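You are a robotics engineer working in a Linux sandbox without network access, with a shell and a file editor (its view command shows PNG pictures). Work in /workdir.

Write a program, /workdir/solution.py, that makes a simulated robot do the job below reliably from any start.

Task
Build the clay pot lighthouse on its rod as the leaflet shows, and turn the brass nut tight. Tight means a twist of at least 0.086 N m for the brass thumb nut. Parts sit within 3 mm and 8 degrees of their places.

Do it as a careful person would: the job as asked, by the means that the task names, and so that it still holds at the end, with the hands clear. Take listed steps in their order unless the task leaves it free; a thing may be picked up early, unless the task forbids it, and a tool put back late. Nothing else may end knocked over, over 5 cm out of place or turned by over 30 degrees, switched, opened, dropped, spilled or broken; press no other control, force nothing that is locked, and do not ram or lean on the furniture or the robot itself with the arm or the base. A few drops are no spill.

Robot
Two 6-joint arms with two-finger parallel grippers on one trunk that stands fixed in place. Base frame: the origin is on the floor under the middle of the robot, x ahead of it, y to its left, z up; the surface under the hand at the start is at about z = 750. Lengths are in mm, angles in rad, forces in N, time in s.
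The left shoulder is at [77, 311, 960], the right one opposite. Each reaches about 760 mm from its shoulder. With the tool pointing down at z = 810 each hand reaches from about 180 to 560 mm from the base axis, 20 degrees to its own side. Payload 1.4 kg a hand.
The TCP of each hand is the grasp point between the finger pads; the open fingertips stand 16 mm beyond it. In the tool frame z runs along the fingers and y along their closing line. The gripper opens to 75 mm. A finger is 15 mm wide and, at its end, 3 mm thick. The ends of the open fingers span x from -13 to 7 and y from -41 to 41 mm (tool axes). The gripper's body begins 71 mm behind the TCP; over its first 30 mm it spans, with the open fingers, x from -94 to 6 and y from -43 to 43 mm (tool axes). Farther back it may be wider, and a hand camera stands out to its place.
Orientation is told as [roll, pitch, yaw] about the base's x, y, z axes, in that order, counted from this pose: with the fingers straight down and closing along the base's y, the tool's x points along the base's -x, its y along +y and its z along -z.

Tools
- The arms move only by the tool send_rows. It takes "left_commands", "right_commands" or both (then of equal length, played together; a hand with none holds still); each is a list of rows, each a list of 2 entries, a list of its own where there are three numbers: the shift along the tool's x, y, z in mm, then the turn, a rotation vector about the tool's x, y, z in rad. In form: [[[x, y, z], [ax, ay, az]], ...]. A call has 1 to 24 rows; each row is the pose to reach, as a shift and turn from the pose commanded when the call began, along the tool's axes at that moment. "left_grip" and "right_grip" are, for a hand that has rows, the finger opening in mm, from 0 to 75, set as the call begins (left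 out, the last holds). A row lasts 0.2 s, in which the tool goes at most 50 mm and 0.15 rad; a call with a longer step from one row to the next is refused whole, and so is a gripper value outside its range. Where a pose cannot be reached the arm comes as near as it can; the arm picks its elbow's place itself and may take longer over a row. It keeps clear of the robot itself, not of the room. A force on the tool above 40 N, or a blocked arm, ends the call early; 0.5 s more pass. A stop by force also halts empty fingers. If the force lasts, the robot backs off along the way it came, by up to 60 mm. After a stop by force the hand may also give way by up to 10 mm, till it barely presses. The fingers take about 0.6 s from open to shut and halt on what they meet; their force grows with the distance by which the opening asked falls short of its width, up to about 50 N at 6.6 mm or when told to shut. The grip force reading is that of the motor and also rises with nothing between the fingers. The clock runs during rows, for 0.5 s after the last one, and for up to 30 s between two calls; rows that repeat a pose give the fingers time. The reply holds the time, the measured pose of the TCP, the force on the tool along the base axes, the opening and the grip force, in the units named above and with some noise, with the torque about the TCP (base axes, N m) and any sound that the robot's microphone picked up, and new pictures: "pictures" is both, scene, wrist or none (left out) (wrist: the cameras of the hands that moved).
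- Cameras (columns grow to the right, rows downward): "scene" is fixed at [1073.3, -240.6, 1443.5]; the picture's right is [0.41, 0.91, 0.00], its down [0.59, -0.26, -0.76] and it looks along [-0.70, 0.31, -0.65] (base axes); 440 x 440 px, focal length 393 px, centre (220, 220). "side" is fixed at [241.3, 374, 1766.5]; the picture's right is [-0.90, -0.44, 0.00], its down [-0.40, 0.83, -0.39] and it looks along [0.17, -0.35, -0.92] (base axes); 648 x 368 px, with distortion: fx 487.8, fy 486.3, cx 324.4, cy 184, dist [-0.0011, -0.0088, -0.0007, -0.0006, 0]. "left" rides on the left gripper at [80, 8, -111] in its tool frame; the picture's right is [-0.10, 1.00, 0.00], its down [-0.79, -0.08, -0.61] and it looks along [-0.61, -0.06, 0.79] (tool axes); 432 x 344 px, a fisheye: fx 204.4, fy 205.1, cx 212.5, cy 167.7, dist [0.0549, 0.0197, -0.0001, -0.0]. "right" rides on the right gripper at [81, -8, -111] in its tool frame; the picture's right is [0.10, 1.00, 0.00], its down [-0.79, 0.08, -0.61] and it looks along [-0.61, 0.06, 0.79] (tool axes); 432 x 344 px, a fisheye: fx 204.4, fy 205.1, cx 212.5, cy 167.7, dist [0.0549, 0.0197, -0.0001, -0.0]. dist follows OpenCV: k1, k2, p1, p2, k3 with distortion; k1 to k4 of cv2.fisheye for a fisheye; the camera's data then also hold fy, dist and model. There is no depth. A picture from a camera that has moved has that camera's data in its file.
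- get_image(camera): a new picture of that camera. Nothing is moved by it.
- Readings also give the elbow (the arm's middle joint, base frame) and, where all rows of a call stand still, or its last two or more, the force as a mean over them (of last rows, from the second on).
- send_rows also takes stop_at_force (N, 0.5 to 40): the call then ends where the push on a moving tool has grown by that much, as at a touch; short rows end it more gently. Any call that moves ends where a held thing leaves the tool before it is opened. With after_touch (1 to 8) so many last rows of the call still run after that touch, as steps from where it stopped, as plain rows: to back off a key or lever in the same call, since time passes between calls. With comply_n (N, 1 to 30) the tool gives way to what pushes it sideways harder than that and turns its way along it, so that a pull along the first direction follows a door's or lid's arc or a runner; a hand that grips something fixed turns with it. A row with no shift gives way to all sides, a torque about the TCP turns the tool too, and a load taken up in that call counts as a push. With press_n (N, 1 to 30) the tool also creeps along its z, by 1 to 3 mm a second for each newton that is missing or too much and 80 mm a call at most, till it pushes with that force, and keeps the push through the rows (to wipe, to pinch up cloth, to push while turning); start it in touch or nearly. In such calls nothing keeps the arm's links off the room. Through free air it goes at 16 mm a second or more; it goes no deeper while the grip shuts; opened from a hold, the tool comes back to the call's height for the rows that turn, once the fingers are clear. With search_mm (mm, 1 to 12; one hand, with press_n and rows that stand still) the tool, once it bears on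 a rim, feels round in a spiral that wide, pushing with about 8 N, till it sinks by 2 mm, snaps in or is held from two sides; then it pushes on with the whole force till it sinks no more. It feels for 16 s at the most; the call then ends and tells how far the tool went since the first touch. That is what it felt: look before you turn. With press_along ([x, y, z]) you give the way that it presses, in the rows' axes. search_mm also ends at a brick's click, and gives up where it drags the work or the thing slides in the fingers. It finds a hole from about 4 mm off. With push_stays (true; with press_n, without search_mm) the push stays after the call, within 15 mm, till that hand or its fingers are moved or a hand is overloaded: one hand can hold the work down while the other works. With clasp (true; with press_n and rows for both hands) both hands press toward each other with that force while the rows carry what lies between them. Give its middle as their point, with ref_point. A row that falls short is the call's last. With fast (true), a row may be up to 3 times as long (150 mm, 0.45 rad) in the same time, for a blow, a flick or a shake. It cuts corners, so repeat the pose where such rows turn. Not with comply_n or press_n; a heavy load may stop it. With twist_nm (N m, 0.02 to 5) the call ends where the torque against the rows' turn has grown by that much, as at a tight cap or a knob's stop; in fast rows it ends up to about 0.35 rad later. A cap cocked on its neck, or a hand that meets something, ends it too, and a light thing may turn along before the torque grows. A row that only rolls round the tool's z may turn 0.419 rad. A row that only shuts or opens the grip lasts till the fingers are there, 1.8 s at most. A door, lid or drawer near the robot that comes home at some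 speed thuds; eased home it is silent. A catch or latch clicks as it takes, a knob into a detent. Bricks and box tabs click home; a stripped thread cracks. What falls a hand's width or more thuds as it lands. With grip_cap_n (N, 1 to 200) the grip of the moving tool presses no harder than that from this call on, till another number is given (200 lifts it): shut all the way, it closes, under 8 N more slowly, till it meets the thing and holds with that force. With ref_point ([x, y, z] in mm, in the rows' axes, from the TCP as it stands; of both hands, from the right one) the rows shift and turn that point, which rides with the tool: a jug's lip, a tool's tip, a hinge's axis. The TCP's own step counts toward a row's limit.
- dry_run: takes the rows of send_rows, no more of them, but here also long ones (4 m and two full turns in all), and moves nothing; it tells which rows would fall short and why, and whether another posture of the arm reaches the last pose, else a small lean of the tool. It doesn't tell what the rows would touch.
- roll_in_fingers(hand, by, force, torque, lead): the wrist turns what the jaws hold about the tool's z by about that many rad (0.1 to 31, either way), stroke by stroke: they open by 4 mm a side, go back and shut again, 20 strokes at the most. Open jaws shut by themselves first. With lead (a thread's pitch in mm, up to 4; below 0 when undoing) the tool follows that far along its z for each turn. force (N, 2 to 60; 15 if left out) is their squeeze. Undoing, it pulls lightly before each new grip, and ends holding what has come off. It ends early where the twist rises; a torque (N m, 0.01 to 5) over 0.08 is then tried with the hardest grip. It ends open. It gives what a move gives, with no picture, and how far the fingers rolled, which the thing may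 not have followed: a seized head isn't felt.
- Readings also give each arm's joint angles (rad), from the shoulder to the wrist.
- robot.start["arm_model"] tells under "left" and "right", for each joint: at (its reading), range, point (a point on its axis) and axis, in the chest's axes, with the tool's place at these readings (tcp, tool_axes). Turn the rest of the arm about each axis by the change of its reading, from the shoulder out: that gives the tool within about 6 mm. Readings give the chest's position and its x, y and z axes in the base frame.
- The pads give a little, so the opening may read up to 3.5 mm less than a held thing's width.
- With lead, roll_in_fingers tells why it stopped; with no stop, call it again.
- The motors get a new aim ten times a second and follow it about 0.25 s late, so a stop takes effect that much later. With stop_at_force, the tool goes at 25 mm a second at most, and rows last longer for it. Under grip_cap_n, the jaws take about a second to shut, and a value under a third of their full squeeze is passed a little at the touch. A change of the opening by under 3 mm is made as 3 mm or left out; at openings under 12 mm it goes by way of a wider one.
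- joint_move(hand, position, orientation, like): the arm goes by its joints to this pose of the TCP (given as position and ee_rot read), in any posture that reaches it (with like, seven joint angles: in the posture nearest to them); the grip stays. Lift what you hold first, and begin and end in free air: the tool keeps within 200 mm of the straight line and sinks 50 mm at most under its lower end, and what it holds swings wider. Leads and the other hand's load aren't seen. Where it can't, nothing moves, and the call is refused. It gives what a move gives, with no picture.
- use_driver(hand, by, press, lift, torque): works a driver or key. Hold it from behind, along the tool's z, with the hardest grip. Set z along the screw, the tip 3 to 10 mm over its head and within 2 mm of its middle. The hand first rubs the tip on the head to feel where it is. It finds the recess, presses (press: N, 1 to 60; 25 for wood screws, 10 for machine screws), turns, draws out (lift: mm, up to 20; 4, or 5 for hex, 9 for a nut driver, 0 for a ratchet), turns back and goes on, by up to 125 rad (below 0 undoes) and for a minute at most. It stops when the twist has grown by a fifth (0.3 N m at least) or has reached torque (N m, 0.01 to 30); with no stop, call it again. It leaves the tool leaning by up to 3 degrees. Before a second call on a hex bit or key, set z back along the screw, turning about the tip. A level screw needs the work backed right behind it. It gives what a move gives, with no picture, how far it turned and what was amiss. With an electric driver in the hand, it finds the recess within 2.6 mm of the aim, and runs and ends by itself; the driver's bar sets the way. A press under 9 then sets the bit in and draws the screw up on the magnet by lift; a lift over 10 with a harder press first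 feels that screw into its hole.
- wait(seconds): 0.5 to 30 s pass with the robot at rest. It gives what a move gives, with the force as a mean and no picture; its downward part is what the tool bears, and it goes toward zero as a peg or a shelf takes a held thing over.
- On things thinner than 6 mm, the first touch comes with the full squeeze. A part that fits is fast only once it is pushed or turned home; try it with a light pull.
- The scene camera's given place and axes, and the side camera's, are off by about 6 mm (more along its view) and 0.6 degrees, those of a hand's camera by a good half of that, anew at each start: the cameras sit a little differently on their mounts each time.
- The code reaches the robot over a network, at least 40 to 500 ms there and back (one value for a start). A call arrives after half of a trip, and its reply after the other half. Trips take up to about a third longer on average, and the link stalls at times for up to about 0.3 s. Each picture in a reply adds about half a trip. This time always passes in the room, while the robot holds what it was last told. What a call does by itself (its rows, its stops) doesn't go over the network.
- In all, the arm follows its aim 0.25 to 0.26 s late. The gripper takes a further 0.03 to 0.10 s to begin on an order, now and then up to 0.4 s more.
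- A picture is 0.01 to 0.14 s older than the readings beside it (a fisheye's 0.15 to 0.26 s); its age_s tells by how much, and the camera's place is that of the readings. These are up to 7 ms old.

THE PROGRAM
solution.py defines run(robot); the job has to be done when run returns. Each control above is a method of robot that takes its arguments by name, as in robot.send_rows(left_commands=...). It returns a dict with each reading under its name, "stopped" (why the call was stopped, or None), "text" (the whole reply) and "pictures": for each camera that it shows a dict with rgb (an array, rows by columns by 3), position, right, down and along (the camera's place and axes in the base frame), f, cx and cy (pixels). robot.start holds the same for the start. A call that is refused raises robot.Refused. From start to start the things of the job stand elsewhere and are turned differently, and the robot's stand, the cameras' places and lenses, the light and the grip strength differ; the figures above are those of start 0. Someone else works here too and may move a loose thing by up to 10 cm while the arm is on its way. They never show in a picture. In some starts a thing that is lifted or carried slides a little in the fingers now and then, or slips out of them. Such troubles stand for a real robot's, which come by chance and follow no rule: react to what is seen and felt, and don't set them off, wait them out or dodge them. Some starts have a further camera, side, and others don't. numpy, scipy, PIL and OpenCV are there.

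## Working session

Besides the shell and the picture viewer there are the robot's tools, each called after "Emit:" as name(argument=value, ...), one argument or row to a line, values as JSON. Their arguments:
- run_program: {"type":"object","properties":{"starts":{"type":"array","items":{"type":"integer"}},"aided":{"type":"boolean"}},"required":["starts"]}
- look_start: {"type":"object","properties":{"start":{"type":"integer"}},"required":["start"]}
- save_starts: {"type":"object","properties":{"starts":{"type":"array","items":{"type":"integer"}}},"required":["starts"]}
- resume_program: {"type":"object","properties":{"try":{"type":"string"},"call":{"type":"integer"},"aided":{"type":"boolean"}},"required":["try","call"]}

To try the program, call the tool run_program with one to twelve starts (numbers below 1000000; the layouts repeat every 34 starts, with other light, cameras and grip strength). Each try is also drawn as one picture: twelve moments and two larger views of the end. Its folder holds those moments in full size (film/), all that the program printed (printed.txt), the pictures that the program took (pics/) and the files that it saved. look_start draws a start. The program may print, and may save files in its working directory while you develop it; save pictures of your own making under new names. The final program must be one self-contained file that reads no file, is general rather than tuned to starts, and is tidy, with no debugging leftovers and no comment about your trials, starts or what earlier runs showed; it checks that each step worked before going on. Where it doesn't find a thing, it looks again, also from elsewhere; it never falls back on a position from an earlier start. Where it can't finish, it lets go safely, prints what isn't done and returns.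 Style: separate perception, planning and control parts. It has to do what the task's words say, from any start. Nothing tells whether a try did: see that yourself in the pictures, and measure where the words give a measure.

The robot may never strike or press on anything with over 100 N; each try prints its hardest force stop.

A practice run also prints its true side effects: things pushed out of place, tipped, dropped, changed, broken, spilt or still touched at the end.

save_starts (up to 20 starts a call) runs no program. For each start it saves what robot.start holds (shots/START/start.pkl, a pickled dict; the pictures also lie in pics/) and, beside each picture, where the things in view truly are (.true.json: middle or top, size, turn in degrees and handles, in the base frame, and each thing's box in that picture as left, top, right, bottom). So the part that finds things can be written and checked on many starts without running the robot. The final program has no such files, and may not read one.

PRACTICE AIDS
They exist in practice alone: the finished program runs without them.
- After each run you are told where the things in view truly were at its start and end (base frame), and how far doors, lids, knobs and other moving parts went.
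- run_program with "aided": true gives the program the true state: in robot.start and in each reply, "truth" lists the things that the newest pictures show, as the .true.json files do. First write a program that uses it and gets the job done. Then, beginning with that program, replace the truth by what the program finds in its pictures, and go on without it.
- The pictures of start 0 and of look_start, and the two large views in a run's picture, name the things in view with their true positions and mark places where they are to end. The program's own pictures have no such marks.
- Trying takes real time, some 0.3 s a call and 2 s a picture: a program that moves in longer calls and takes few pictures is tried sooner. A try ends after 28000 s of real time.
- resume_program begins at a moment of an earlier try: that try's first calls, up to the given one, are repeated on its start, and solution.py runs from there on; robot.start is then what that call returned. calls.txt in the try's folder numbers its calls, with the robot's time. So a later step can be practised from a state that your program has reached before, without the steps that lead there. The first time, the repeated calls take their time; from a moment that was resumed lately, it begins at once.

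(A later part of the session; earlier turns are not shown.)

```bash
cd /workdir; cat src/3_world.py src/4_view.py
```

```text
# =============================================================================
# Perception
# =============================================================================

def spread(shifts, turns):
    """Standard deviations of a pose, from mm and degrees."""
    return np.r_[np.broadcast_to(shifts, 3), np.broadcast_to(turns, 3) * DEG]


ARM_MEAN = np.r_[np.zeros(12), np.array([0, 0.05, 0.1, 0.65, 1.7, 0]) * DEG]
ARM_SPREAD = np.r_[spread(9, 1.1), np.array([0.6, 0.6, 0.7, 3, 3, 3, 0, 0.04, 0.07, 0.35, 0.8, 0]) * DEG]
WOBBLE_SPREAD, WOBBLE_RANGE = spread(0.8, 0.2), 150.0
MOUNT_SPREAD, FIXED_CAMERA_SPREAD = spread(2.6, 0.3), spread(7, 0.6)
RESTING_SPREAD = spread((1, 1, 0.3), (0.1, 0.1, 0))


class World:
    """The poses of all things and the errors of the robot, as one Kalman filter.

    An arm's error is a nudge of its shoulder, an offset and a sag for each joint,
    and a wobble of the tool that is drawn anew as the arm travels. Cameras and
    bodies are nudges of an anchor pose, which is fixed in the room or to a parent.
    """

    def __init__(self, start):
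        self.slots, self.state, self.cov = {}, np.zeros(0), np.zeros((0, 0))
        self.anchor, self.parent, self.shape = {}, {}, {}
        self.reading = {hand: read_pose(start, hand) for hand in HANDS}
        self.opening = dict.fromkeys(HANDS, FULL_OPENING)
        for hand in HANDS:
            self._restart(hand + " arm", ARM_SPREAD, ARM_MEAN)
            self._restart(hand + " wobble", WOBBLE_SPREAD)
            self.put(hand + " fingers", self.pose(hand), np.zeros(6), hand, OPEN_FINGERS)
        for camera, picture in start["pictures"].items():
            if camera in HANDS:
                mount = inverse(self.reading[camera]) @ picture_pose(picture)
                self.put(camera + " camera", self.pose(camera) @ mount, MOUNT_SPREAD, camera)
            else:
                self.put(camera + " camera", picture_pose(picture), FIXED_CAMERA_SPREAD)

    def _restart(self, name, deviations, mean=0.0):
        if name not in self.slots:
            self.slots[name] = slice(len(self.state), len(self.state) + len(deviations))
            self.state, self.cov = (np.pad(a, (0, len(deviations))) for a in (self.state, self.cov))
        slot = self.slots[name]
        self.state[slot] = mean
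        self.cov[slot, :] = self.cov[:, slot] = 0
        self.cov[slot, slot] = np.diag(np.square(deviations))

    def put(self, name, pose, deviations, parent=None, shape=None):
        """Start a thing afresh at this pose; the deviations lie along its parent's axes."""
        self.anchor[name] = pose if parent is None else inverse(self.pose(parent)) @ pose
        self.parent[name] = parent
        self._restart(name, deviations)
        if shape is not None:
            self.shape[name] = shape

    def forget(self, name):
        self.shape.pop(name, None)

    def parts_on(self, parent):
        """The parts that are known to be in a hand, on the base or, with None, loose."""
        return [part for part in PARTS if part.name in self.shape and self.parent[part.name] == parent]

    def due(self):
        """The next part to go on the rod, if any."""
        return next((part for part in PARTS if part not in self.parts_on(BASE)), None)

    def middle(self, part):
        return place(self.pose(part.name), part.shape.middle)[0]

    def loosen(self, name, deviations):
        slot = self.slots[name]
        self.cov[slot, slot] += np.diag(np.square(deviations))

    def set_reading(self, hand, reading):
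        kept = np.exp(-max(travel(difference(reading, self.reading[hand])) - 0.6, 0) / WOBBLE_RANGE)
        slot = self.slots[hand + " wobble"]
        self.state[slot] *= kept
        self.cov[slot, :] *= kept
        self.cov[:, slot] *= kept
        self.loosen(hand + " wobble", np.sqrt(1 - kept ** 2) * WOBBLE_SPREAD)
        self.reading[hand] = reading

    def joints(self, hand):
        return joints_for(SHOULDER[hand], self.reading[hand])

    def _arm_errors(self, hand, joints):
        errors = self.state[self.slots[hand + " arm"]]
        torques = gravity_torques(link_frames(SHOULDER[hand], joints))
        return nudged(SHOULDER[hand], errors[:6]), errors[6:12] + errors[12:] * torques, torques

    def links(self, hand, joints):
        """Where the links truly are when the joints read so."""
        shoulder, offsets, _ = self._arm_errors(hand, joints)
        return link_frames(shoulder, joints + offsets)

    def solve(self, hand, tool):
        """The joint readings at which the tool truly has these poses."""
        shoulder = self._arm_errors(hand, np.zeros(6))[0]
        true = joints_for(shoulder, tool)
        joints = true - self._arm_errors(hand, true)[1]
        return true - self._arm_errors(hand, joints)[1]

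    def pose(self, name):
        if name in HANDS:
            return nudged(self.links(name, self.joints(name))[-1], self.state[self.slots[name + " wobble"]])
        pose = nudged(self.anchor[name], self.state[self.slots[name]])
        return pose if self.parent[name] is None else self.pose(self.parent[name]) @ pose

    def locate(self, name):
        """A thing's pose, and the nudge that a change of the state gives it."""
        gain = np.zeros((6, len(self.state)))
        if name in HANDS:
            joints = self.joints(name)
            shoulder, offsets, torques = self._arm_errors(name, joints)
            frames = link_frames(shoulder, joints + offsets)
            by_joint = jacobian(frames)
            gain[:, self.slots[name + " arm"]] = np.c_[carried(shoulder, frames[-1]), by_joint, by_joint * torques]
            gain[:, self.slots[name + " wobble"]] = np.eye(6)
            return nudged(frames[-1], self.state[self.slots[name + " wobble"]]), gain
        parent, parent_gain = (np.eye(4), gain) if self.parent[name] is None else self.locate(self.parent[name])
        pose = parent @ nudged(self.anchor[name], self.state[self.slots[name]])
        gain = carried(parent, pose) @ parent_gain
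        gain[:, self.slots[name]] = np.kron(np.eye(2), parent[:3, :3])
        return pose, gain

    def between(self, name, reference):
        """Both poses, and the nudge of the first against the second for a change of the state."""
        (pose, gain), (base, base_gain) = self.locate(name), self.locate(reference)
        return pose, base, gain - carried(base, pose) @ base_gain

    def doubt(self, name, reference):
        """The covariance of one thing's pose against another's."""
        gain = self.between(name, reference)[2]
        return gain @ self.cov @ gain.T

    def update(self, name, camera, first_guess, measure, windows):
        """Fit a body to a picture; measure(body, camera, window) gives information and pull."""
        prior = self.state.copy()
        pose, eye, gain = self.between(name, camera)
        # No picture tells a pose better than this, least of all its distance.
        floor = np.diag(np.square(np.repeat([0.2, 0.25 / self.shape[name].extent], 3)))
        if isinstance(self.shape[name], Solid):
            sight = 0.012 * (pose - eye)[:3, 3]
            floor[:3, :3] += np.outer(sight, sight)
        cross = self.cov @ gain.T
        self.state = prior + cross @ np.linalg.solve(gain @ cross + 1e-6 * floor, first_guess)
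        for window in windows:
            pose, eye, gain = self.between(name, camera)
            information, pull, fit = measure(pose, eye, window)
            cross = self.cov @ gain.T
            blend = np.linalg.inv(np.eye(6) + information @ (gain @ cross + floor))
            self.state = prior + cross @ blend @ (pull + information @ gain @ (self.state - prior))
        cov = self.cov - cross @ blend @ information @ cross.T
        fitted, self.state = self.state, prior
        moved = gain @ (fitted - prior)
        surprise = moved @ np.linalg.solve(gain @ cross + floor, moved)
        return fit * (surprise < 45), fitted, (cov + cov.T) / 2


# Mean and spread of log(red / green), log(blue / green) and log(green), less those of the board.
PALETTE = {
    "white": ((0.22, 0.14, -0.1), (0.05, 0.07, 0.42)),
    "black": ((0.17, 0.19, -1.0), (0.065, 0.09, 0.35)),
    "tan": ((0.34, -0.1, -0.27), (0.06, 0.085, 0.38)),
    "brown": ((0.45, -0.1, -0.88), (0.085, 0.1, 0.33)),
    "red": ((1.13, 0.08, -1.08), (0.21, 0.12, 0.4)),
    "yellow": ((0.34, -0.88, -0.03), (0.06, 0.33, 0.42)),
    "brass": ((0.42, -0.67, -0.4), (0.1, 0.27, 0.42)),
    "olive": ((0.24, -0.9, -0.8), (0.075, 0.3, 0.3)),      # brass that mirrors the board
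    "blue": ((-0.12, 0.5, -0.38), (0.075, 0.11, 0.37)),
}
BOARD_COLOUR = np.float32((92.5, 101, 65))      # in a picture without a colour cast
BOARD_GRID = np.array(list(itertools.product(range(-155, 160, 10), range(-335, 340, 10), [0])), float)
WORK_AREA = np.array(list(itertools.product(range(170, 800, 10), range(-550, 550, 10), [BOARD_TOP])))


def moved_by(nudges, pixels, change):
    """The pixels of a body's points (first axis) for each nudge of it (second axis)."""
    return pixels[:, None] + np.swapaxes(change @ nudges.T, 1, 2)


def seen_in(views):
    return set().union(*(view.seen for view in views))


class View:
    """One picture with its camera model, and what can be measured in it."""

    def __init__(self, camera, picture, world, board_colours):
        self.camera, self.picture = camera + " camera", picture
        self.hand = camera if camera in HANDS else None
        if self.hand:
            world.set_reading(camera, picture_pose(picture) @ inverse(world.anchor[self.camera]))
        self.readings, self.openings = dict(world.reading), dict(world.opening)
        self.pose = world.pose(self.camera)
        self.image = cv2.GaussianBlur(picture["rgb"].astype(np.float32), (0, 0), 0.6)
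        self.mask_robot(world)
        balanced = self._without_cast(world, board_colours)
        red, green, blue = np.moveaxis(np.log((balanced + 8) / (BOARD_COLOUR + 8)), 2, 0)
        red, blue = red - green, blue - green
        self.tones = np.dstack([red, blue, green])
        self.greenness = balanced @ np.float32([-0.7, 1, -0.3])
        self.on_board = (0.7 * red + 0.3 * blue < 0.076) & (blue < 0.3) & (red < 0.11)
        across, down = (cv2.Sobel(self.image, -1, *order) / 8 for order in ((1, 0), (0, 1)))
        tensor = np.dstack([(across * across).sum(2), (across * down).sum(2), (down * down).sum(2)])
        self.tensor = cv2.GaussianBlur(tensor, (0, 0), 0.8)
        self.likeness_maps = {}
        self.seen = set()      # the names of the bodies that have been made out in it

    def _without_cast(self, world, board_colours):
        """The image with the board brought to its usual colour; the greenest of what may be board tells its own."""
        if "board" in world.shape:
            points, greenest = place(world.pose("board"), BOARD_GRID), 0.7
        else:
            points, greenest = WORK_AREA, 0.12
        points = points[self.shows(points)]
        if len(points) > 150:
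            colours = self.sample(self.image, self.project(points))
            greenness = np.log(colours + 8) @ (-0.7, 1, -0.3)
            board_colours[self.camera] = np.median(colours[greenness >= np.quantile(greenness, 1 - greenest)], 0)
        return self.image * (BOARD_COLOUR / (board_colours.get(self.camera, BOARD_COLOUR) + 0.1))

    def project(self, points, eye=None):
        eye = self.pose if eye is None else eye
        seen = (points - eye[:3, 3]) @ eye[:3, :3]
        off_axis, k = np.hypot(seen[..., 0], seen[..., 1]) + 1e-9, self.picture.get("dist")
        if self.picture.get("model") == "fisheye":
            angle = np.arctan2(off_axis, seen[..., 2])
            flat = seen[..., :2] * (angle * np.polyval([*k[::-1], 1], angle ** 2) / off_axis)[..., None]
        else:
            flat = seen[..., :2] / np.maximum(seen[..., 2:], 1)
            if k is not None:
                square = np.minimum(np.sum(flat ** 2, -1, keepdims=True), 1.5)
                skewed = 2 * flat * (flat @ [k[3], k[2]])[..., None] + square * [k[3], k[2]]
                flat = flat * np.polyval([k[4], k[1], k[0], 1], square) + skewed
        focal = self.picture["f"], self.picture.get("fy", self.picture["f"])
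        return flat * focal + (self.picture["cx"], self.picture["cy"])

    @staticmethod
    def sample(image, pixels, way=cv2.INTER_LINEAR):
        grid = pixels.reshape(len(pixels), -1, 2).astype(np.float32)
        return cv2.remap(image, grid, None, way).reshape(pixels.shape[:-1] + image.shape[2:])

    def mask_robot(self, world):
        """Note for each pixel how far it sees before the robot is in the way."""
        rows, columns = self.image.shape[:2]
        self.free = np.zeros((rows, columns), np.float32)
        self.free[4:-4, 4:-4] = np.inf
        for hand in HANDS:
            frames = world.links(hand, joints_for(SHOULDER[hand], self.readings[hand]))
            hulls = [place(frames[-1], corners) for corners in on_fingers(FINGER_CORNERS, self.openings[hand])]
            if hand == self.hand:
                own = world.pose(hand) @ inverse(frames[-1])
                for hull in hulls + [place(frames[-1], PALM_CORNERS)]:
                    self._cover(self.project(place(own, hull)), 0)
                continue
            for hull in hulls:
                self._cover(self.project(hull), length(hull.mean(0) - self.pose[:3, 3]) - 25)
            ring = turn(Z, np.arange(10) * np.pi / 5)[:, :3, 0]
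            for centre, radius in zip(*arm_balls(frames)):
                way = centre - self.pose[:3, 3]
                if way @ self.pose[:3, 2] > 0.2 * length(way):
                    self._cover(self.project(place(pose_along(way, centre), radius * ring)), length(way))
        for piece in PLATFORM_PIECES:
            if np.all((piece - self.pose[:3, 3]) @ self.pose[:3, 2] > 0):
                self._cover(self.project(piece), length(piece - self.pose[:3, 3]).max())
        if self.hand:
            v, u = np.mgrid[:rows, :columns]
            self.free[np.hypot(u - columns / 2, v - rows / 2) > 0.54 * columns] = 0

    def _cover(self, pixels, distance):
        patch = np.zeros(self.free.shape, np.uint8)
        hull = cv2.convexHull(np.clip(pixels, -2000, 2000).round().astype(np.int32))
        cv2.polylines(cv2.fillConvexPoly(patch, hull, 1), [hull], True, 1, 2)
        self.free[(patch > 0) & (self.free > distance)] = distance

    def shows(self, points, blockers=(), eye=None):
        """Which points are in the picture and hidden neither by the robot nor by the blockers."""
        centre = (self.pose if eye is None else eye)[:3, 3]
        if not len(points):
            return np.zeros(0, bool)
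        seen = self.sample(self.free, self.project(points, eye), cv2.INTER_NEAREST) > length(points - centre)
        for shape, pose in blockers:
            way, middle = unit(points - centre), place(pose, shape.middle)[0] - centre
            near = seen & (length(np.cross(way, middle)) < shape.extent)
            if near.any():
                back = inverse(pose)
                seen[near] = ~shape.hides(place(back, points[near]), place(back, centre)[0])
        return seen

    def pixel_size(self, shape, pose):
        return length(place(pose, shape.middle)[0] - self.pose[:3, 3]) / self.picture["f"]

    def outline(self, shape, pose, blockers=(), eye=None):
        """The visible edge points of a body and their tangents, in its own frame."""
        centre = (self.pose if eye is None else eye)[:3, 3]
        points, tangents = shape.outline(place(inverse(pose), centre)[0], 2.5 * self.pixel_size(shape, pose))
        seen = self.shows(place(pose, points), blockers, eye)
        return points[seen], tangents[seen]

    def skin(self, shape, pose, blockers=()):
        """The visible points on a body's faces, and the share of the faces that they stand for."""
        points = place(pose, shape.skin(place(inverse(pose), self.pose[:3, 3])[0]))
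        seen = self.shows(points, blockers)
        return points[seen], seen.mean() if len(seen) else 0.0

    def linearise(self, points, pose, eye=None):
        """The pixels of points, and their change with a nudge of the body that bears them."""
        pixels = self.project(points[:, None] + np.vstack([np.zeros(3), 0.1 * np.eye(3)]), eye)
        by_shift = np.swapaxes(pixels[:, 1:] - pixels[:, :1], 1, 2) / 0.1
        return pixels[:, 0], np.concatenate([by_shift, np.cross((points - pose[:3, 3])[:, None], by_shift)], 2)

    def edge_lines(self, outline, pose, eye=None):
        """Pixels, their change with a nudge, and outward normals of an outline."""
        pixels, change = self.linearise(place(pose, outline[0]), pose, eye)
        along = unit(np.einsum("nij,nj->ni", change[..., :3], outline[1] @ pose[:3, :3].T))
        normals = np.c_[-along[:, 1], along[:, 0]]
        return pixels, change, normals

    def seek_edges(self, pixels, normals, window, board):
        """How far along each normal the nearest good edge lies, and how sure it is."""
        steps = np.arange(-window - 1, window + 1.01, 0.5)
        line = pixels[:, None] + normals[:, None] * steps[:, None]
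        beside = normals[:, None, ::-1] * (1, -1)
        image = self.greenness[..., None] if board else self.image
        profile = sum(self.sample(image, line + k * beside, cv2.INTER_CUBIC) for k in (-1, 0, 0, 1)) / 4
        if board:
            profile = cv2.GaussianBlur(profile, (0, 1), max(window / 5, 0.1))
            slope = 2 * max(window / 8, 1) * (profile[:, :-2] - profile[:, 2:])
        else:
            slope = length(profile[:, 2:] - profile[:, :-2])
        before, here, after = slope[:, :-2], slope[:, 1:-1], slope[:, 2:]
        merit = np.minimum(here, 25) * np.exp(-(steps[2:-2] / window) ** 2) * ((here >= before) & (here > after))
        best = np.arange(len(pixels)), merit.argmax(1)
        bend = np.minimum(before[best] - 2 * here[best] + after[best], -1e-6)
        offset = steps[2:-2][best[1]] + np.clip(0.25 * (before[best] - after[best]) / bend, -0.5, 0.5)
        return offset, np.clip((here[best] - 2.5) / 8, 0, 1) * (merit[best] > 0)

    def measure(self, shape, outline, pose, eye, window, play=0.15):
        """What the edges tell about a nudge of the body: information, pull and the share that fits."""
        pixels, change, normals = self.edge_lines(outline, pose, eye)
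        centre = self.project(place(pose, shape.middle), eye)
        normals *= np.where(np.sum(normals * (pixels - centre), 1) < 0, -1, 1)[:, None]
        offset, sure = self.seek_edges(pixels, normals, window, shape is BOARD)
        # The last three unknowns are a shift and a swelling of the outline that no pose explains.
        rows = np.c_[np.einsum("ni,nij->nj", normals, change), normals, np.ones(len(pixels))]
        slack = np.diag(np.r_[np.zeros(6), 1 / np.square([play, play, 0.25])])
        noise = max(0.5, window / 4)
        weights = sure / (1 + (offset / (0.4 * window)) ** 2) ** 2 / noise ** 2
        full, pull = rows.T @ (rows * weights[:, None]) + slack, rows.T @ (weights * offset)
        fold = full[:6, 6:] @ np.linalg.inv(full[6:, 6:])
        tolerance = np.clip(0.9 / self.pixel_size(shape, pose), 0.9, 1.8)
        fit = np.mean(np.minimum(2 * sure, 1) * np.exp(-(offset / tolerance) ** 2))
        return full[:6, :6] - fold @ full[6:, :6], pull[:6] - fold @ pull[6:], fit

    def seek_rod(self, pose, blockers, reach):
        """A point on the rod's last bare stretch, the way across the line of sight, and how far that way it shows."""
        eye = self.pose[:3, 3]
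        axis = place(pose, np.outer(np.arange(20, ROD_TOP, 0.7), UP))
        across = unit(np.cross(UP, pose[:3, 3] - eye))
        for beside in (across, -across, unit(eye - axis[-1])):
            axis = axis[self.shows(axis + (ROD.radius + 0.3) * beside, blockers)]
        if len(axis) < 20:
            return None
        axis, steps = axis[-60:], np.arange(-reach - 8, reach + 8, 0.25)
        strip = self.sample(self.image, self.project(axis[:, None] + steps[:, None] * across), cv2.INTER_CUBIC)
        slopes = np.minimum(length(np.gradient(strip, 0.25, axis=1)), 25).mean(0)
        offsets = np.arange(-reach, reach, 0.05)
        flanks, outside = (np.array([np.interp(offsets + side * radius, steps, slopes) for side in (-1, 1)])
                           for radius in (ROD.radius, ROD.radius + 1.9))
        merits = np.sum(flanks - outside, 0)
        best = merits.argmax()
        plain = merits[best] > 12 + reach / 4 and flanks[:, best].min() > 5      # a wide search meets more look-alikes
        return (axis.mean(0), across, offsets[best]) if plain else None

    def likeness(self, colours):
        """For each pixel, how well it matches one of these colours."""
        if colours not in self.likeness_maps:
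            misfit = np.min([np.square((self.tones - np.float32(mean)) / np.float32(deviation)).sum(2)
                             for mean, deviation in map(PALETTE.get, colours)], 0)
            self.likeness_maps[colours] = 1 / (1 + np.square(misfit / 7))
        return self.likeness_maps[colours]

    def rate(self, shape, colours, pose, nudges, blockers):
        """Edge support, own colour and colour round about for nudges of a body, its visible share and edge count."""
        outline, (skin, share) = self.outline(shape, pose, blockers), self.skin(shape, pose, blockers)
        ratings, count = np.zeros((3, len(nudges))), len(outline[0])
        if count < 8:
            return ratings, 0.0, count
        pixels, change, normals = self.edge_lines(outline, pose)
        moved = moved_by(nudges, pixels, change)
        ratings[0] = self.edge_support(moved, normals)
        if len(skin) < 3:
            return ratings, 0.0, count
        rim = cv2.convexHull(pixels.astype(np.float32), returnPoints=False)[:, 0]
        outward = unit(pixels[rim] - self.project(place(pose, shape.middle)))
        inside = moved_by(nudges, *self.linearise(skin, pose))
        ratings[1:] = [self.sample(self.likeness(colours), where).mean(0)
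                       for where in (inside, moved[rim] + 3 * outward[:, None])]
        return ratings, share, count

    def rate_hole(self, pose, nudges):
        """Credit for a dark spot where the nut's hole faces the camera, as its outline is much alike from all sides."""
        if unit(pose[:3, 3] - self.pose[:3, 3]) @ pose[:3, 2] < 0.3:
            return 0.0
        pixels, change = self.linearise(place(pose, NUT_MOUTH), pose)
        hole, *around = self.sample(self.tones, moved_by(nudges, pixels, change))[..., 2]
        return np.clip(0.6 * (np.quantile(around, 0.25, axis=0) - hole) - 0.1, 0, 0.3)

    def edge_support(self, pixels, normals):
        """The mean strength of edges that run as expected, for each placing (second axis) of an outline."""
        uu, uv, vv = np.moveaxis(self.sample(self.tensor, pixels), -1, 0)
        a, b = normals[:, :1], normals[:, 1:]
        return np.mean(np.maximum(2 * (uu * a * a + 2 * uv * a * b + vv * b * b) - uu - vv, 0) / (uu + vv + 12), 0)
```

```bash
cd /workdir; cat dev/lib.py; cat src/5_perceive.py; ls runs/046_start246 runs/047_start258; cat runs/047_start258/printed.txt; tail -5 runs/047_start258/calls.txt | cut -c1-200
```

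```text
import sys,glob,pickle,time,os; os.environ['OMP_NUM_THREADS']='1'; os.environ['OPENBLAS_NUM_THREADS']='1'
sys.path.insert(0,'/workdir'); sys.path.insert(0,'/workdir/dev')
src=''.join(open(f).read() for f in sorted(glob.glob('/workdir/src/*.py'))); open('/tmp/sol_%d.py'%os.getpid(),'w').write(src)
exec(compile(src,'/tmp/sol_%d.py'%os.getpid(),'exec'))
from lib0 import load
from mont import montage
np.set_printoptions(precision=2,suppress=True,linewidth=200)
def draw(per,v,names=None,z=1):
    im=cv2.resize(v.picture['rgb'],None,fx=z,fy=z,interpolation=cv2.INTER_CUBIC); w=per.world
    for n,sh in w.shape.items():
        if 'fingers' in n or names and n not in names: continue
        p=w.pose(n); o=v.outline(sh,p,per.blockers(n))
        if len(o[0]):
            for u in v.project(place(p,o[0])):
                u=((u+.5)*z).astype(int); im[u[1],u[0]]=(255,0,255)
    return im
def survey_log(d):
    L=pickle.load(open(d+'/log.pkl','rb')); st=L[0][2]; per=Perception(st); w=per.world; T={}
    for l in L:
        for t in l[2].get('truth',[]): T[t['name']]=t
    V=[per.view(c,p) for c,p in st['pictures'].items()]; V.sort(key=lambda v:v.hand is not None)
    per.find_board([v for v in V if not v.hand])
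    ff=[per.fit_fingers(h,[l[2]['pictures'][h] for l in L if h in l[2].get('pictures',{})]) for h in HANDS]
    for l in L[1:]:
        if 'left_position' in l[2]:
            for h in HANDS: w.set_reading(h,read_pose(l[2],h))
        V+=[per.view(c,p) for c,p in l[2].get('pictures',{}).items()]
    return per,V,T,ff
def truth_pose(t,sh): return shift(*t['centre'][:2],t['foot_top_z'][0])
def report(w,T,names=None):
    t=T['green project board']; b=w.pose('board'); Bt=shift(*t['centre'][:2],759)@turn(Z,(t['yaw']+90)*DEG); out=[]
    if 'lighthouse base' in T and BASE in w.shape: pass
    for n in names or COLOURS:
        t=T.get('lighthouse base' if n==BASE else n)
        if n not in w.shape: out.append(n+' MISSING'); continue
        if not t: continue
        p=Bt@inverse(b)@w.pose(n); e=place(p,w.shape[n].middle)[0]-t['centre']; tl=np.degrees(np.arccos(np.clip(p[2,2],-1,1)))
        if length(e)>3 or abs(tl-t['tilt'])>3 or t['tilt']: out.append(f"{n} e{e.round()} tilt {tl:.0f}/{t['tilt']}")
    return out
def load_log(d):
    L=pickle.load(open(d+'/log.pkl','rb'))
    for _,_,r in L:
        for p in r.get('pictures',{}).values():
            if p['rgb'].ndim<3: p['rgb']=cv2.imdecode(p['rgb'],cv2.IMREAD_COLOR)
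    return L
def snaps(d,keep=lambda call,seen,s:True):
    """yield (call, seen, perception, view) as the run had them"""
    L=load_log(d); per=Perception(L[0][2]); w=per.world; last={}
    for call,seen,s in pickle.load(open(d+'/snaps.pkl','rb')):
        if call: last[call]=(seen,s)
    for call,(seen,s) in sorted(last.items()):
        if not keep(call,seen,s): continue
        w.slots,w.state,w.anchor,w.parent,w.reading,w.opening=[s[k] for k in('slots','state','anchor','parent','reading','opening')]
        w.cov=np.zeros((len(w.state),)*2); per.board_colours={k:v for k,v in s['tones'].items() if 'camera' in k}
        w.shape={n:(STAND if n==BASE else BOARD if n=='board' else SHAPES.get(n,OPEN_FINGERS)) for n in s['names']}
        (cam,pic),=L[call][2]['pictures'].items()
        yield call,seen,per,per.view(cam,pic)
def crops(per,views,name,c=None,R=None,n=8,px=160):
    w=per.world; c=place(w.pose(name),SHAPES[name].middle)[0] if c is None else np.array(c,float); ims=[]; R=R or 2.2*SHAPES[name].extent
    for v in sorted(views,key=lambda v:v.pixel_size(SHAPES[name],shift(*c))):
        per.revisit(v)
        if not v.shows(c[None])[0]: continue
        u=v.project(c[None])[0]; k=px/2/(R/v.pixel_size(SHAPES[name],shift(*c)))
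        im=cv2.warpAffine(v.picture['rgb'],np.float32([[k,0,px/2-k*u[0]],[0,k,px/2-k*u[1]]]),(px,px),flags=cv2.INTER_CUBIC)
        if name in w.shape:
            p=w.pose(name); sh=w.shape[name]; pts=sh.outline(place(inverse(p),v.pose[:3,3])[0],R/25)[0]
            for q in ((v.project(place(p,pts))-u)*k+px/2).astype(int):
                if 0<=min(q) and max(q)<px: im[q[1],q[0]]=(255,0,255)
        ims.append(im)
    return np.hstack((ims+[np.zeros((px,px,3),np.uint8)]*n)[:n])


LOG = lambda *a: None
LEAST_MERIT, SURE_MERIT = 0.45, 0.75
STILL = np.zeros((1, 6))
ROD_SIGHT, ROD_NOISE = 200.0, 0.3      # from this near, a hand's camera tells the rod's place this well


class Perception:
    """Finds the things in pictures and keeps the world up to date."""

    def __init__(self, start):
        self.world = World(start)
        self.board_colours = {}     # as each camera last showed it
        self.misses = dict.fromkeys(SHAPES, 0)      # pictures in a row that should have shown a body
        self.letdowns = {name: [] for name in SHAPES}      # places at which it was not when seen from near by
        self.tumbled = set()

    def view(self, camera, picture):
        return View(camera, picture, self.world, self.board_colours)

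    def blockers(self, but=None):
        world = self.world
        return [(shape, world.pose(name)) for name, shape in world.shape.items()
                if name != but and isinstance(shape, Solid)]

    def find_board(self, views):
        """Lay the board's outline over the green that the pictures show at its height."""
        cell = 8.0
        grid = np.stack(np.meshgrid(np.arange(0, 1000, cell), np.arange(-800, 800, cell), [BOARD_TOP]), -1)[:, :, 0]
        green = np.any([view.sample(view.on_board.astype(np.float32), view.project(grid)) > 0.5 for view in views], 0)
        points, best = grid[green], (0, None)
        for heading in np.arange(-90, 90, 1.5) * DEG:
            local = place(turn(Z, -heading), points)[:, :2]
            edges = np.arange(-1300, 1300, cell)
            counts = np.histogram2d(*local.T, (edges, edges))[0]
            covered = cv2.boxFilter(counts, -1, tuple(int(2 * half / cell) | 1 for half in BOARD_HALF[::-1]),
                                    normalize=False, borderType=cv2.BORDER_CONSTANT)
            if covered.max() > best[0]:
                centre = edges[0] + cell * (np.argwhere(covered > 0.995 * covered.max()).mean(0) + 0.5)
                best = covered.max(), turn(Z, heading) @ shift(*centre, BOARD_TOP)
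        if best[0] * cell ** 2 < np.prod(BOARD_HALF):
            return False
        self.world.put("board", best[1], spread((25, 25, 0), (0, 0, 3)), shape=BOARD)
        return True

    def _fit(self, view, name, windows, first_guess=np.zeros(6), least_fit=0.3, outline=None):
        """Fit a body's edges to the picture, and take the result in if enough of them are there."""
        world, shape, blockers = self.world, self.world.shape[name], self.blockers(name)

        def measure(pose, eye, window):
            edges = outline or view.outline(shape, pose, blockers, eye)
            if len(edges[0]) < 8:
                return np.zeros((6, 6)), np.zeros(6), 0.0
            return view.measure(shape, edges, pose, eye, window)

        fit, state, cov = world.update(name, view.camera, first_guess, measure, windows)
        if fit >= least_fit:
            world.state, world.cov = state, cov
            view.pose = world.pose(view.camera)
        return fit

    def fit_fingers(self, hand, pictures):
        """Learn where a hand's camera sits from its open fingers, which stay sharp in the mean picture."""
        view = self.view(hand, {**pictures[-1], "rgb": np.mean([picture["rgb"] for picture in pictures], 0)})
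        return self._fit(view, hand + " fingers", (12, 9, 7, 5, 3, 2, 2), least_fit=0.6,
                         outline=OPEN_FINGERS.outline(None, 3.0))

    def revisit(self, view):
        """Put the world back to the readings at which the picture was taken."""
        if view.hand:
            self.world.set_reading(view.hand, view.readings[view.hand])
        view.pose = self.world.pose(view.camera)

    def fit_board(self, view):
        world = self.world
        pose = world.pose("board")
        outline = view.outline(BOARD, pose)
        if len(outline[0]) < 20:
            return 0.0
        change = view.edge_lines(outline, pose)[1]
        doubt = np.sqrt(np.einsum("nij,jk,nik->n", change, world.doubt("board", view.camera), change).max())
        windows = [w for w in (48, 32, 22, 15, 10, 7, 5, 3) if w < 2.5 * doubt] + [3, 2, 2]
        return self._fit(view, "board", windows, least_fit=0.4)

    def fit_body(self, view, name):
        """Look for a body near where it is expected; None if the picture cannot show it."""
        world, shape = self.world, self.world.shape[name]
        pose, doubt = world.pose(name), world.doubt(name, view.camera)
        pixel, change = view.linearise(place(pose, shape.middle), pose)
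        if not np.all(np.abs(pixel[0] - np.array(view.free.shape[::-1]) / 2) < view.free.shape[::-1]):
            return None
        scatter = change[0] @ doubt @ change[0].T
        deviations, axes = np.linalg.eigh(scatter + 0.1 * np.eye(2))
        counts = np.clip(np.ceil(3.5 * np.sqrt(deviations)), 1, 24).astype(int)
        steps = np.array(list(itertools.product(*(np.linspace(-3.5, 3.5, 2 * n + 1) for n in counts))))
        nudges = (steps * np.sqrt(deviations)) @ axes.T @ np.linalg.solve(scatter + 0.1 * np.eye(2), change[0] @ doubt)
        (edges, own, around), share, count = view.rate(shape, COLOURS[name], pose, nudges, self.blockers(name))
        large = count >= 30      # then the edges alone can tell, whatever shade does to the colours
        if share < 0.2 and not large:
            return None
        best = np.argmax(edges + 0.5 * (own - around) - 0.01 * np.sum(steps ** 2, 1))
        swing = np.sqrt(np.trace(doubt[3:, 3:])) * shape.extent / view.pixel_size(shape, pose)
        windows = [w for w in (8, 6, 4) if w < 2 * swing] + [3, 2, 2]
        least = 0.4 if own[best] > 0.3 else 0.58
        found = (large or own[best] > 0.3) and self._fit(view, name, windows, nudges[best], least) >= least
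        return found if found or share > 0.7 else None

    def fit_rod(self, view):
        """Take in where the rod shows from near by, also if the base has been shoved aside."""
        world, pose, blockers = self.world, self.world.pose(BASE), self.blockers(BASE)
        near = length(place(pose, ROD_TOP * UP)[0] - view.pose[:3, 3]) < ROD_SIGHT
        found = near and (view.seek_rod(pose, blockers, 4) or view.seek_rod(pose, blockers, 30))
        if found:
            point, across, offset = found
            LOG("rod", round(offset, 1))
            row = np.r_[across, np.cross(point - pose[:3, 3], across)]
            told = np.outer(row, row) / ROD_NOISE ** 2, row * offset / ROD_NOISE ** 2, 1.0
            world.loosen(BASE, max(abs(offset) - 2, 0) * spread((1, 1, 0), 0))
            _, world.state, world.cov = world.update(BASE, view.camera, np.zeros(6), lambda *_: told, [None])
            view.pose = world.pose(view.camera)

    def track(self, view, first=()):
        """Take in all that a picture shows, and note in the view which bodies were seen."""
        world, view.seen = self.world, set()
        self.fit_board(view)
        bodies = [name for name in COLOURS if name in world.shape and (world.parent[name] != BASE or name in first)]
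        for name in sorted(bodies, key=lambda name: name not in first):
            if name == BASE:
                self.fit_rod(view)
            found = self.fit_body(view, name)
            if found is not None:
                self.misses[name] = 0 if found else self.misses[name] + 1
            if found:
                view.seen.add(name)

    def ground(self, point):
        """The height of the top under a point, and the way out over the board's nearest edge."""
        board = self.world.pose("board")
        local = place(inverse(board), point)[0, :2]
        beyond = np.abs(local) - BOARD_HALF
        side = beyond.argmax()
        return TABLE_TOP if beyond[side] > 0 else BOARD_TOP, abs(beyond[side]), np.sign(local[side]) * board[:3, side]

    def spots(self, name, shape, views, count):
        """Places on and round the board where the views agree on a patch of the body's colour."""
        cell, reach, board = 3.0, BOARD_HALF + 130, self.world.pose("board")
        flat = np.dstack(np.meshgrid(np.arange(-reach[0], reach[0], cell), np.arange(-reach[1], reach[1], cell)))
        off_board = np.clip(np.max(np.abs(flat) - BOARD_HALF, -1) / shape.radius, 0, 1)
        heights = min(shape.height / 2 - 2, shape.radius) - (BOARD_TOP - TABLE_TOP) * off_board
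        grid = place(board, np.dstack([flat, heights]))
        votes, weights = np.zeros(grid.shape[:2]), np.zeros(grid.shape[:2])
        for view in views:
            eye = view.pose[:3, 3]
            pixels, distance = view.project(grid), length(grid - eye)
            weight = (view.sample(view.free, pixels, cv2.INTER_NEAREST) > distance) * view.picture["f"] / distance
            vote = view.sample(view.likeness(COLOURS[name][:1]), pixels)
            # A colour that is common beside the board tells little there.
            behind = eye + (grid - eye) * (eye[2] - BOARD_TOP) / (eye[2] - grid[..., 2:])
            beside = np.any(np.abs(place(inverse(board), behind)[..., :2]) > BOARD_HALF - 2, -1)
            if np.any(beside & (weight > 0)):
                vote[beside] *= (1 - vote[beside & (weight > 0)].mean()) ** 2
            votes, weights = votes + weight * vote, weights + weight
        votes /= weights + 0.15
        inner, outer = (cv2.GaussianBlur(votes, (0, 0), k * shape.radius / cell) for k in (0.4, 1.3))
        patch, spots = (inner - 0.9 * outer) * (grid[..., 0] > PLATFORM_FRONT + 5), []
        for other in self.world.shape.keys() & COLOURS.keys() - {name}:
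            if self.world.parent[other] is None:
                patch[SHAPES[other].distance(place(inverse(self.world.pose(other)), grid)) < 3] = 0
        for _ in range(count):
            best = np.unravel_index(patch.argmax(), patch.shape)
            if patch[best] < 0.06:
                break
            spots.append(grid[best])
            patch[length(grid - grid[best]) < shape.radius + 12] = 0
        return spots

    def outlines(self, name, shape, views, count):
        """Places where the views agree on the upright body's outline on the cloth, which may share its colour."""
        blockers, tile, found = self.blockers(name), 40, []
        steps = np.arange(1.5 - tile / 2, tile / 2, 3.0)
        nudges = np.array([(x, y, 0, 0, 0, 0) for x in steps for y in steps])
        for local in itertools.product(*(np.arange(-reach, reach + 1, tile) for reach in BOARD_HALF + 110)):
            pose = shift(*place(self.world.pose("board"), np.r_[local, 0])[0, :2], TABLE_TOP)
            beside = np.any(np.abs(local) > BOARD_HALF) and pose[0, 3] > PLATFORM_FRONT
            nearest = beside and self._best_views(shape, pose, views, blockers)[:5]
            if nearest:
                merits = self._merit(name, pose, nearest, blockers, nudges)
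                found.append((merits.max(), place(nudged(pose, nudges[merits.argmax()]), shape.middle)[0]))
        return [spot for _, spot in sorted(found, key=lambda entry: -entry[0])[:count]]

    def attitudes(self, name, shape, spot):
        """Poses in which a body could rest at a spot, each with its freedom and how unusual it is."""
        top, to_edge, outward = self.ground(spot)
        at_edge = to_edge < 1.3 * shape.extent and name != BASE
        reversible = name in REVERSIBLE
        leans = [lean for lean in shape.resting_leans() if name != BASE and 0 < lean < (2 if reversible else 4)]
        options = [(0.0, 0.0, top, 0.0)]
        rare = 0.04 if top < BOARD_TOP or name in self.tumbled else 0.15
        for lean in leans:
            headings = np.arange(0, 180 if reversible else 360, 22.5) if lean < 3.1 else [0]
            overturned = (lean > 2.1) * (0.25 if name not in self.tumbled else 0.06 if name == NUT.name else 0.12)
            options += [(lean, heading * DEG, top, rare + overturned) for heading in headings]
        if at_edge:
            heading = np.arctan2(outward[1], outward[0])
            options.append((0.0, 0.0, BOARD_TOP + TABLE_TOP - top, 0.02))
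            options += [(lean * DEG, heading, TABLE_TOP, 0.03) for lean in (13, 22, 33, 45, 65)]
        for lean, heading, top, unusual in options:
            axis = turn(Z, heading)[:3, :3] @ (np.sin(lean), 0, np.cos(lean))
            pose = pose_along(axis, (*spot[:2], top + shape.depth(lean))) @ shift(*-shape.middle)
            lying = 0.1 < lean < 3.1
            if at_edge and lean > 0:
                freedom = spread(4, (9, 9, 9))
            else:
                rocking = 7 if lean > 2.1 else 1
                freedom = spread((5, 5, 3), (rocking, rocking, 12)) if lying else spread((5, 5, 0.4), 0.2)
            yield pose, freedom, unusual

    def _merit(self, name, pose, views, blockers, nudges=STILL):
        """How well a pose, or each nudge of it, explains the views, of which some may be blocked."""
        shape, merits, weights = SHAPES[name], [], []
        for view in views:
            (edges, own, around), share, count = view.rate(shape, COLOURS[name], pose, nudges, blockers)
            if nudges is STILL and share > 0:
                edges = (edges + view.measure(shape, view.outline(shape, pose, blockers), pose, view.pose, 2)[2]) / 2
            merit = edges * np.minimum(own / 0.6 + np.clip(count / 100 - 0.3, 0, 0.8), 1) + 0.5 * (own - around)
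            merits.append(merit + (view.rate_hole(pose, nudges) if shape is NUT.shape else 0))
            weights.append(share / view.pixel_size(shape, pose) * (0.4 + max(merit.max(), 0)))
        return np.dot(weights, merits) / (sum(weights) + 0.02)

    def _settle_pose(self, shape, guess, freedom, views, blockers):
        """Fit one pose to the edges of several views whose cameras are known."""
        pose, prior = guess, np.diag(1 / np.square(freedom + 1e-6))
        for window in (4, 3, 2, 2):
            information, pull = prior.copy(), -prior @ difference(pose, guess)
            for view in views:
                outline = view.outline(shape, pose, blockers)
                if len(outline[0]) >= 8:
                    more, harder, _ = view.measure(shape, outline, pose, view.pose, window, play=0.6)
                    information, pull = information + more, pull + harder
            pose = nudged(pose, np.linalg.solve(information, pull))
        return pose

    def _sunk(self, shape, pose):
        """How deep a body at this pose would reach into the board or the table."""
        rims = place(pose, shape.rims)
        in_board = -BOARD_SLAB.distance(place(inverse(self.world.pose("board")), rims))
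        return np.maximum(in_board, TABLE_TOP - rims[:, 2]).max()

    @staticmethod
    def _best_views(shape, pose, views, blockers):
        """The views that would show a body at this pose, those that show it largest first."""
        worth = [view.skin(shape, pose, blockers)[1] / view.pixel_size(shape, pose) for view in views]
        return [views[k] for k in np.argsort(worth)[::-1] if worth[k] > 0]

    def examine(self, name, attitudes, views):
        """The merit, pose and freedom of the best of these ways for a body to be; the first is the usual one."""
        shape, blockers, usual = SHAPES[name], self.blockers(name), attitudes[0][0]
        views = self._best_views(shape, usual, views, blockers)[:6]
        if not views:
            return 0.0, usual, RESTING_SPREAD
        steps = np.arange(-1, 1.001, 1 / round(2 + 0.3 * shape.radius)) * (5 + 0.7 * shape.radius)
        nudges = np.array([(x, y, 0, 0, 0, 0) for x in steps for y in steps])
        tried = []
        for pose, freedom, unusual in attitudes:
            merits = self._merit(name, pose, views, blockers, nudges)
            tried.append((merits.max() - unusual, nudged(pose, nudges[merits.argmax()]), freedom, unusual))
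            if tried[0][0] > 1.1 or len(tried) > 1 and max(entry[0] for entry in tried) < 0.15:
                break
        ranked, results = sorted(tried[1:], key=lambda entry: -entry[0]), []
        rivals = sum(entry[0] > max(ranked[0][0] - 0.15, LEAST_MERIT) for entry in ranked)
        for _, guess, freedom, unusual in ranked[:np.clip(rivals, 3, 20)] + tried[:1]:
            pose = self._settle_pose(shape, guess, freedom, views, blockers)
            unusual += 0.04 * max(self._sunk(shape, pose) - 2.5, 0)
            results.append((self._merit(name, pose, views, blockers)[0] - unusual, pose, freedom))
        return max(results, key=lambda entry: entry[0])

    def _offers(self, name, views):
        """The merit, pose and freedom of each place at which a body might be."""
        shape, part, offers = SHAPES[name], self.world.due(), []
        is_due = name != BASE and part and part.name == name
        if is_due and name in self.tumbled:
            base = self.world.pose(BASE)
            offers.append(self.examine(name, [(base @ shift(z=part.seat), spread((1.5, 1.5, 3), 2), 0.05)], views))
            if part.bore or part is NUT:       # these may rest on the rod's tip
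                offers.append(self.examine(name, [(base @ shift(z=ROD_TOP - part.bore), spread(5, 10), 0.1)], views))
        for propose in [self.spots] + [self.outlines] * bool(is_due):
            for spot in propose(name, shape, views, 6):
                merit, pose, freedom = self.examine(name, list(self.attitudes(name, shape, spot)), views)
                letdowns = sum(length(place(pose, shape.middle)[0] - at) < 30 for at in self.letdowns[name])
                offers.append((merit - 0.12 * letdowns, pose, freedom))
                if offers[-1][0] > 1.0:
                    break
            if any(offer[0] > SURE_MERIT for offer in offers):
                break
        return offers

    def search(self, names, views, least=LEAST_MERIT):
        """Find bodies on or near the board; a known one moves only to a sure place. Gives the names found."""
        world, found = self.world, set()
        known = {name: world.shape.pop(name) for name in names if name in world.shape}
        offers = [(name, *offer) for name in names for offer in self._offers(name, views)]
        LOG("offers", [(name[:9], [round(offer[1], 2) for offer in offers if offer[0] == name]) for name in names])
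        for name, merit, pose, freedom in sorted(offers, key=lambda offer: -offer[1]):
            middle = place(pose, SHAPES[name].middle)
            taken = any(SHAPES[other].distance(place(inverse(world.pose(other)), middle)) < 4 for other in found)
            if name not in found and not taken and merit > (SURE_MERIT if name in known else least):
                self._accept(name, pose, freedom)
                found.add(name)
        world.shape.update(known)
        self.misses.update(dict.fromkeys(names, 0))
        return found

    def _accept(self, name, pose, freedom):
        part, parent = self.world.due(), None
        if part and part.name == name:
            miss = (inverse(self.world.pose(BASE)) @ pose)[:3, 3] - (0, 0, part.seat + 2)
            parent = BASE if length(miss) < 7 else None
        self.world.put(name, pose, np.minimum(freedom, spread(2.5, 6)), parent, STAND if name == BASE else SHAPES[name])
        self.misses[name] = 0

    def lose(self, name):
        """Note that a part is not where it was thought to be, and may have fallen over."""
        self.world.forget(name)
        self.tumbled.add(name)

    def astray(self):
        """The loose bodies that are missing, or that the pictures keep failing to show."""
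        return [name for name in SHAPES
                if name not in self.world.shape or self.world.parent[name] is None and self.misses[name] >= 3]

    def confirm(self, name, near_view, other_views):
        """Check from near by that a part is there, and how it stands or lies."""
        world, shape = self.world, SHAPES[name]
        pose = world.pose(name)
        middle = place(pose, shape.middle)[0]
        attitudes = list(self.attitudes(name, shape, middle))
        if pose[2, 2] < 0.99 or middle[2] > BOARD_TOP + 60:
            attitudes.insert(1, (pose, spread(3, 6), 0.05))
        merit, best, freedom = self.examine(name, attitudes, [near_view] + other_views)
        blockers = self.blockers(name)
        in_sight = bool(near_view.skin(shape, best, blockers)[1] > 0.4)
        near_merit = self._merit(name, best, [near_view], blockers)[0] if in_sight else merit
        LOG(f"confirm {name} merit {merit:.2f} near {near_merit:.2f} axis {best[:3, 2].round(2)} was {pose[:3, 2].round(2)} off {(place(best, shape.middle)[0] - middle).round(1)}")
        if min(merit, near_merit) < LEAST_MERIT:
            self.letdowns[name] += [middle] * in_sight
            return False
        same_way = best[:3, 2] @ pose[:3, 2]
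        turned = (abs(same_way) if name in REVERSIBLE else same_way) < np.cos(7 * DEG)
        if turned or self.misses[name] or length(place(best, shape.middle)[0] - middle) > 5:
            self._accept(name, best, freedom)
            self.fit_body(near_view, name)
        return True

    def learn_arm(self, views):
        """Learn an arm's errors from the board; one view alone can mislead, so each has a turn at being the first."""
        world, outcomes = self.world, []
        hand, now, state, cov = views[0].hand, dict(world.reading), world.state, world.cov
        for first in range(len(views)):
            world.state, world.cov, world.reading, total = state.copy(), cov.copy(), dict(now), 0.0
            for view in views[first:] + views[:first]:
                self.revisit(view)
                total += self.fit_board(view)
            world.set_reading(hand, now[hand])
            outcomes.append((total, world.state, world.cov))
        LOG("learn", hand, [round(outcome[0], 2) for outcome in outcomes])
        _, world.state, world.cov = max(outcomes, key=lambda outcome: outcome[0])

    def calibrate(self, views):
        """Take in the board and the bodies of earlier pictures."""
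        now = dict(self.world.reading)
        self.world.cov *= 2      # the same pictures may have been taken in before
        for view in views:
            self.revisit(view)
            self.track(view)
        for hand in HANDS:
            self.world.set_reading(hand, now[hand])
runs/046_start246:
calls.txt
film
film.png
log.pkl
pics
printed.txt
snaps.pkl
solution.py
trace.txt

runs/047_start258:
calls.txt
film
film.png
pics
printed.txt
solution.py
55 95.2 s send_rows
56 96.3 s send_rows
57 97.8 s send_rows
58 98.0 s get_image
59 98.3 s get_image
```

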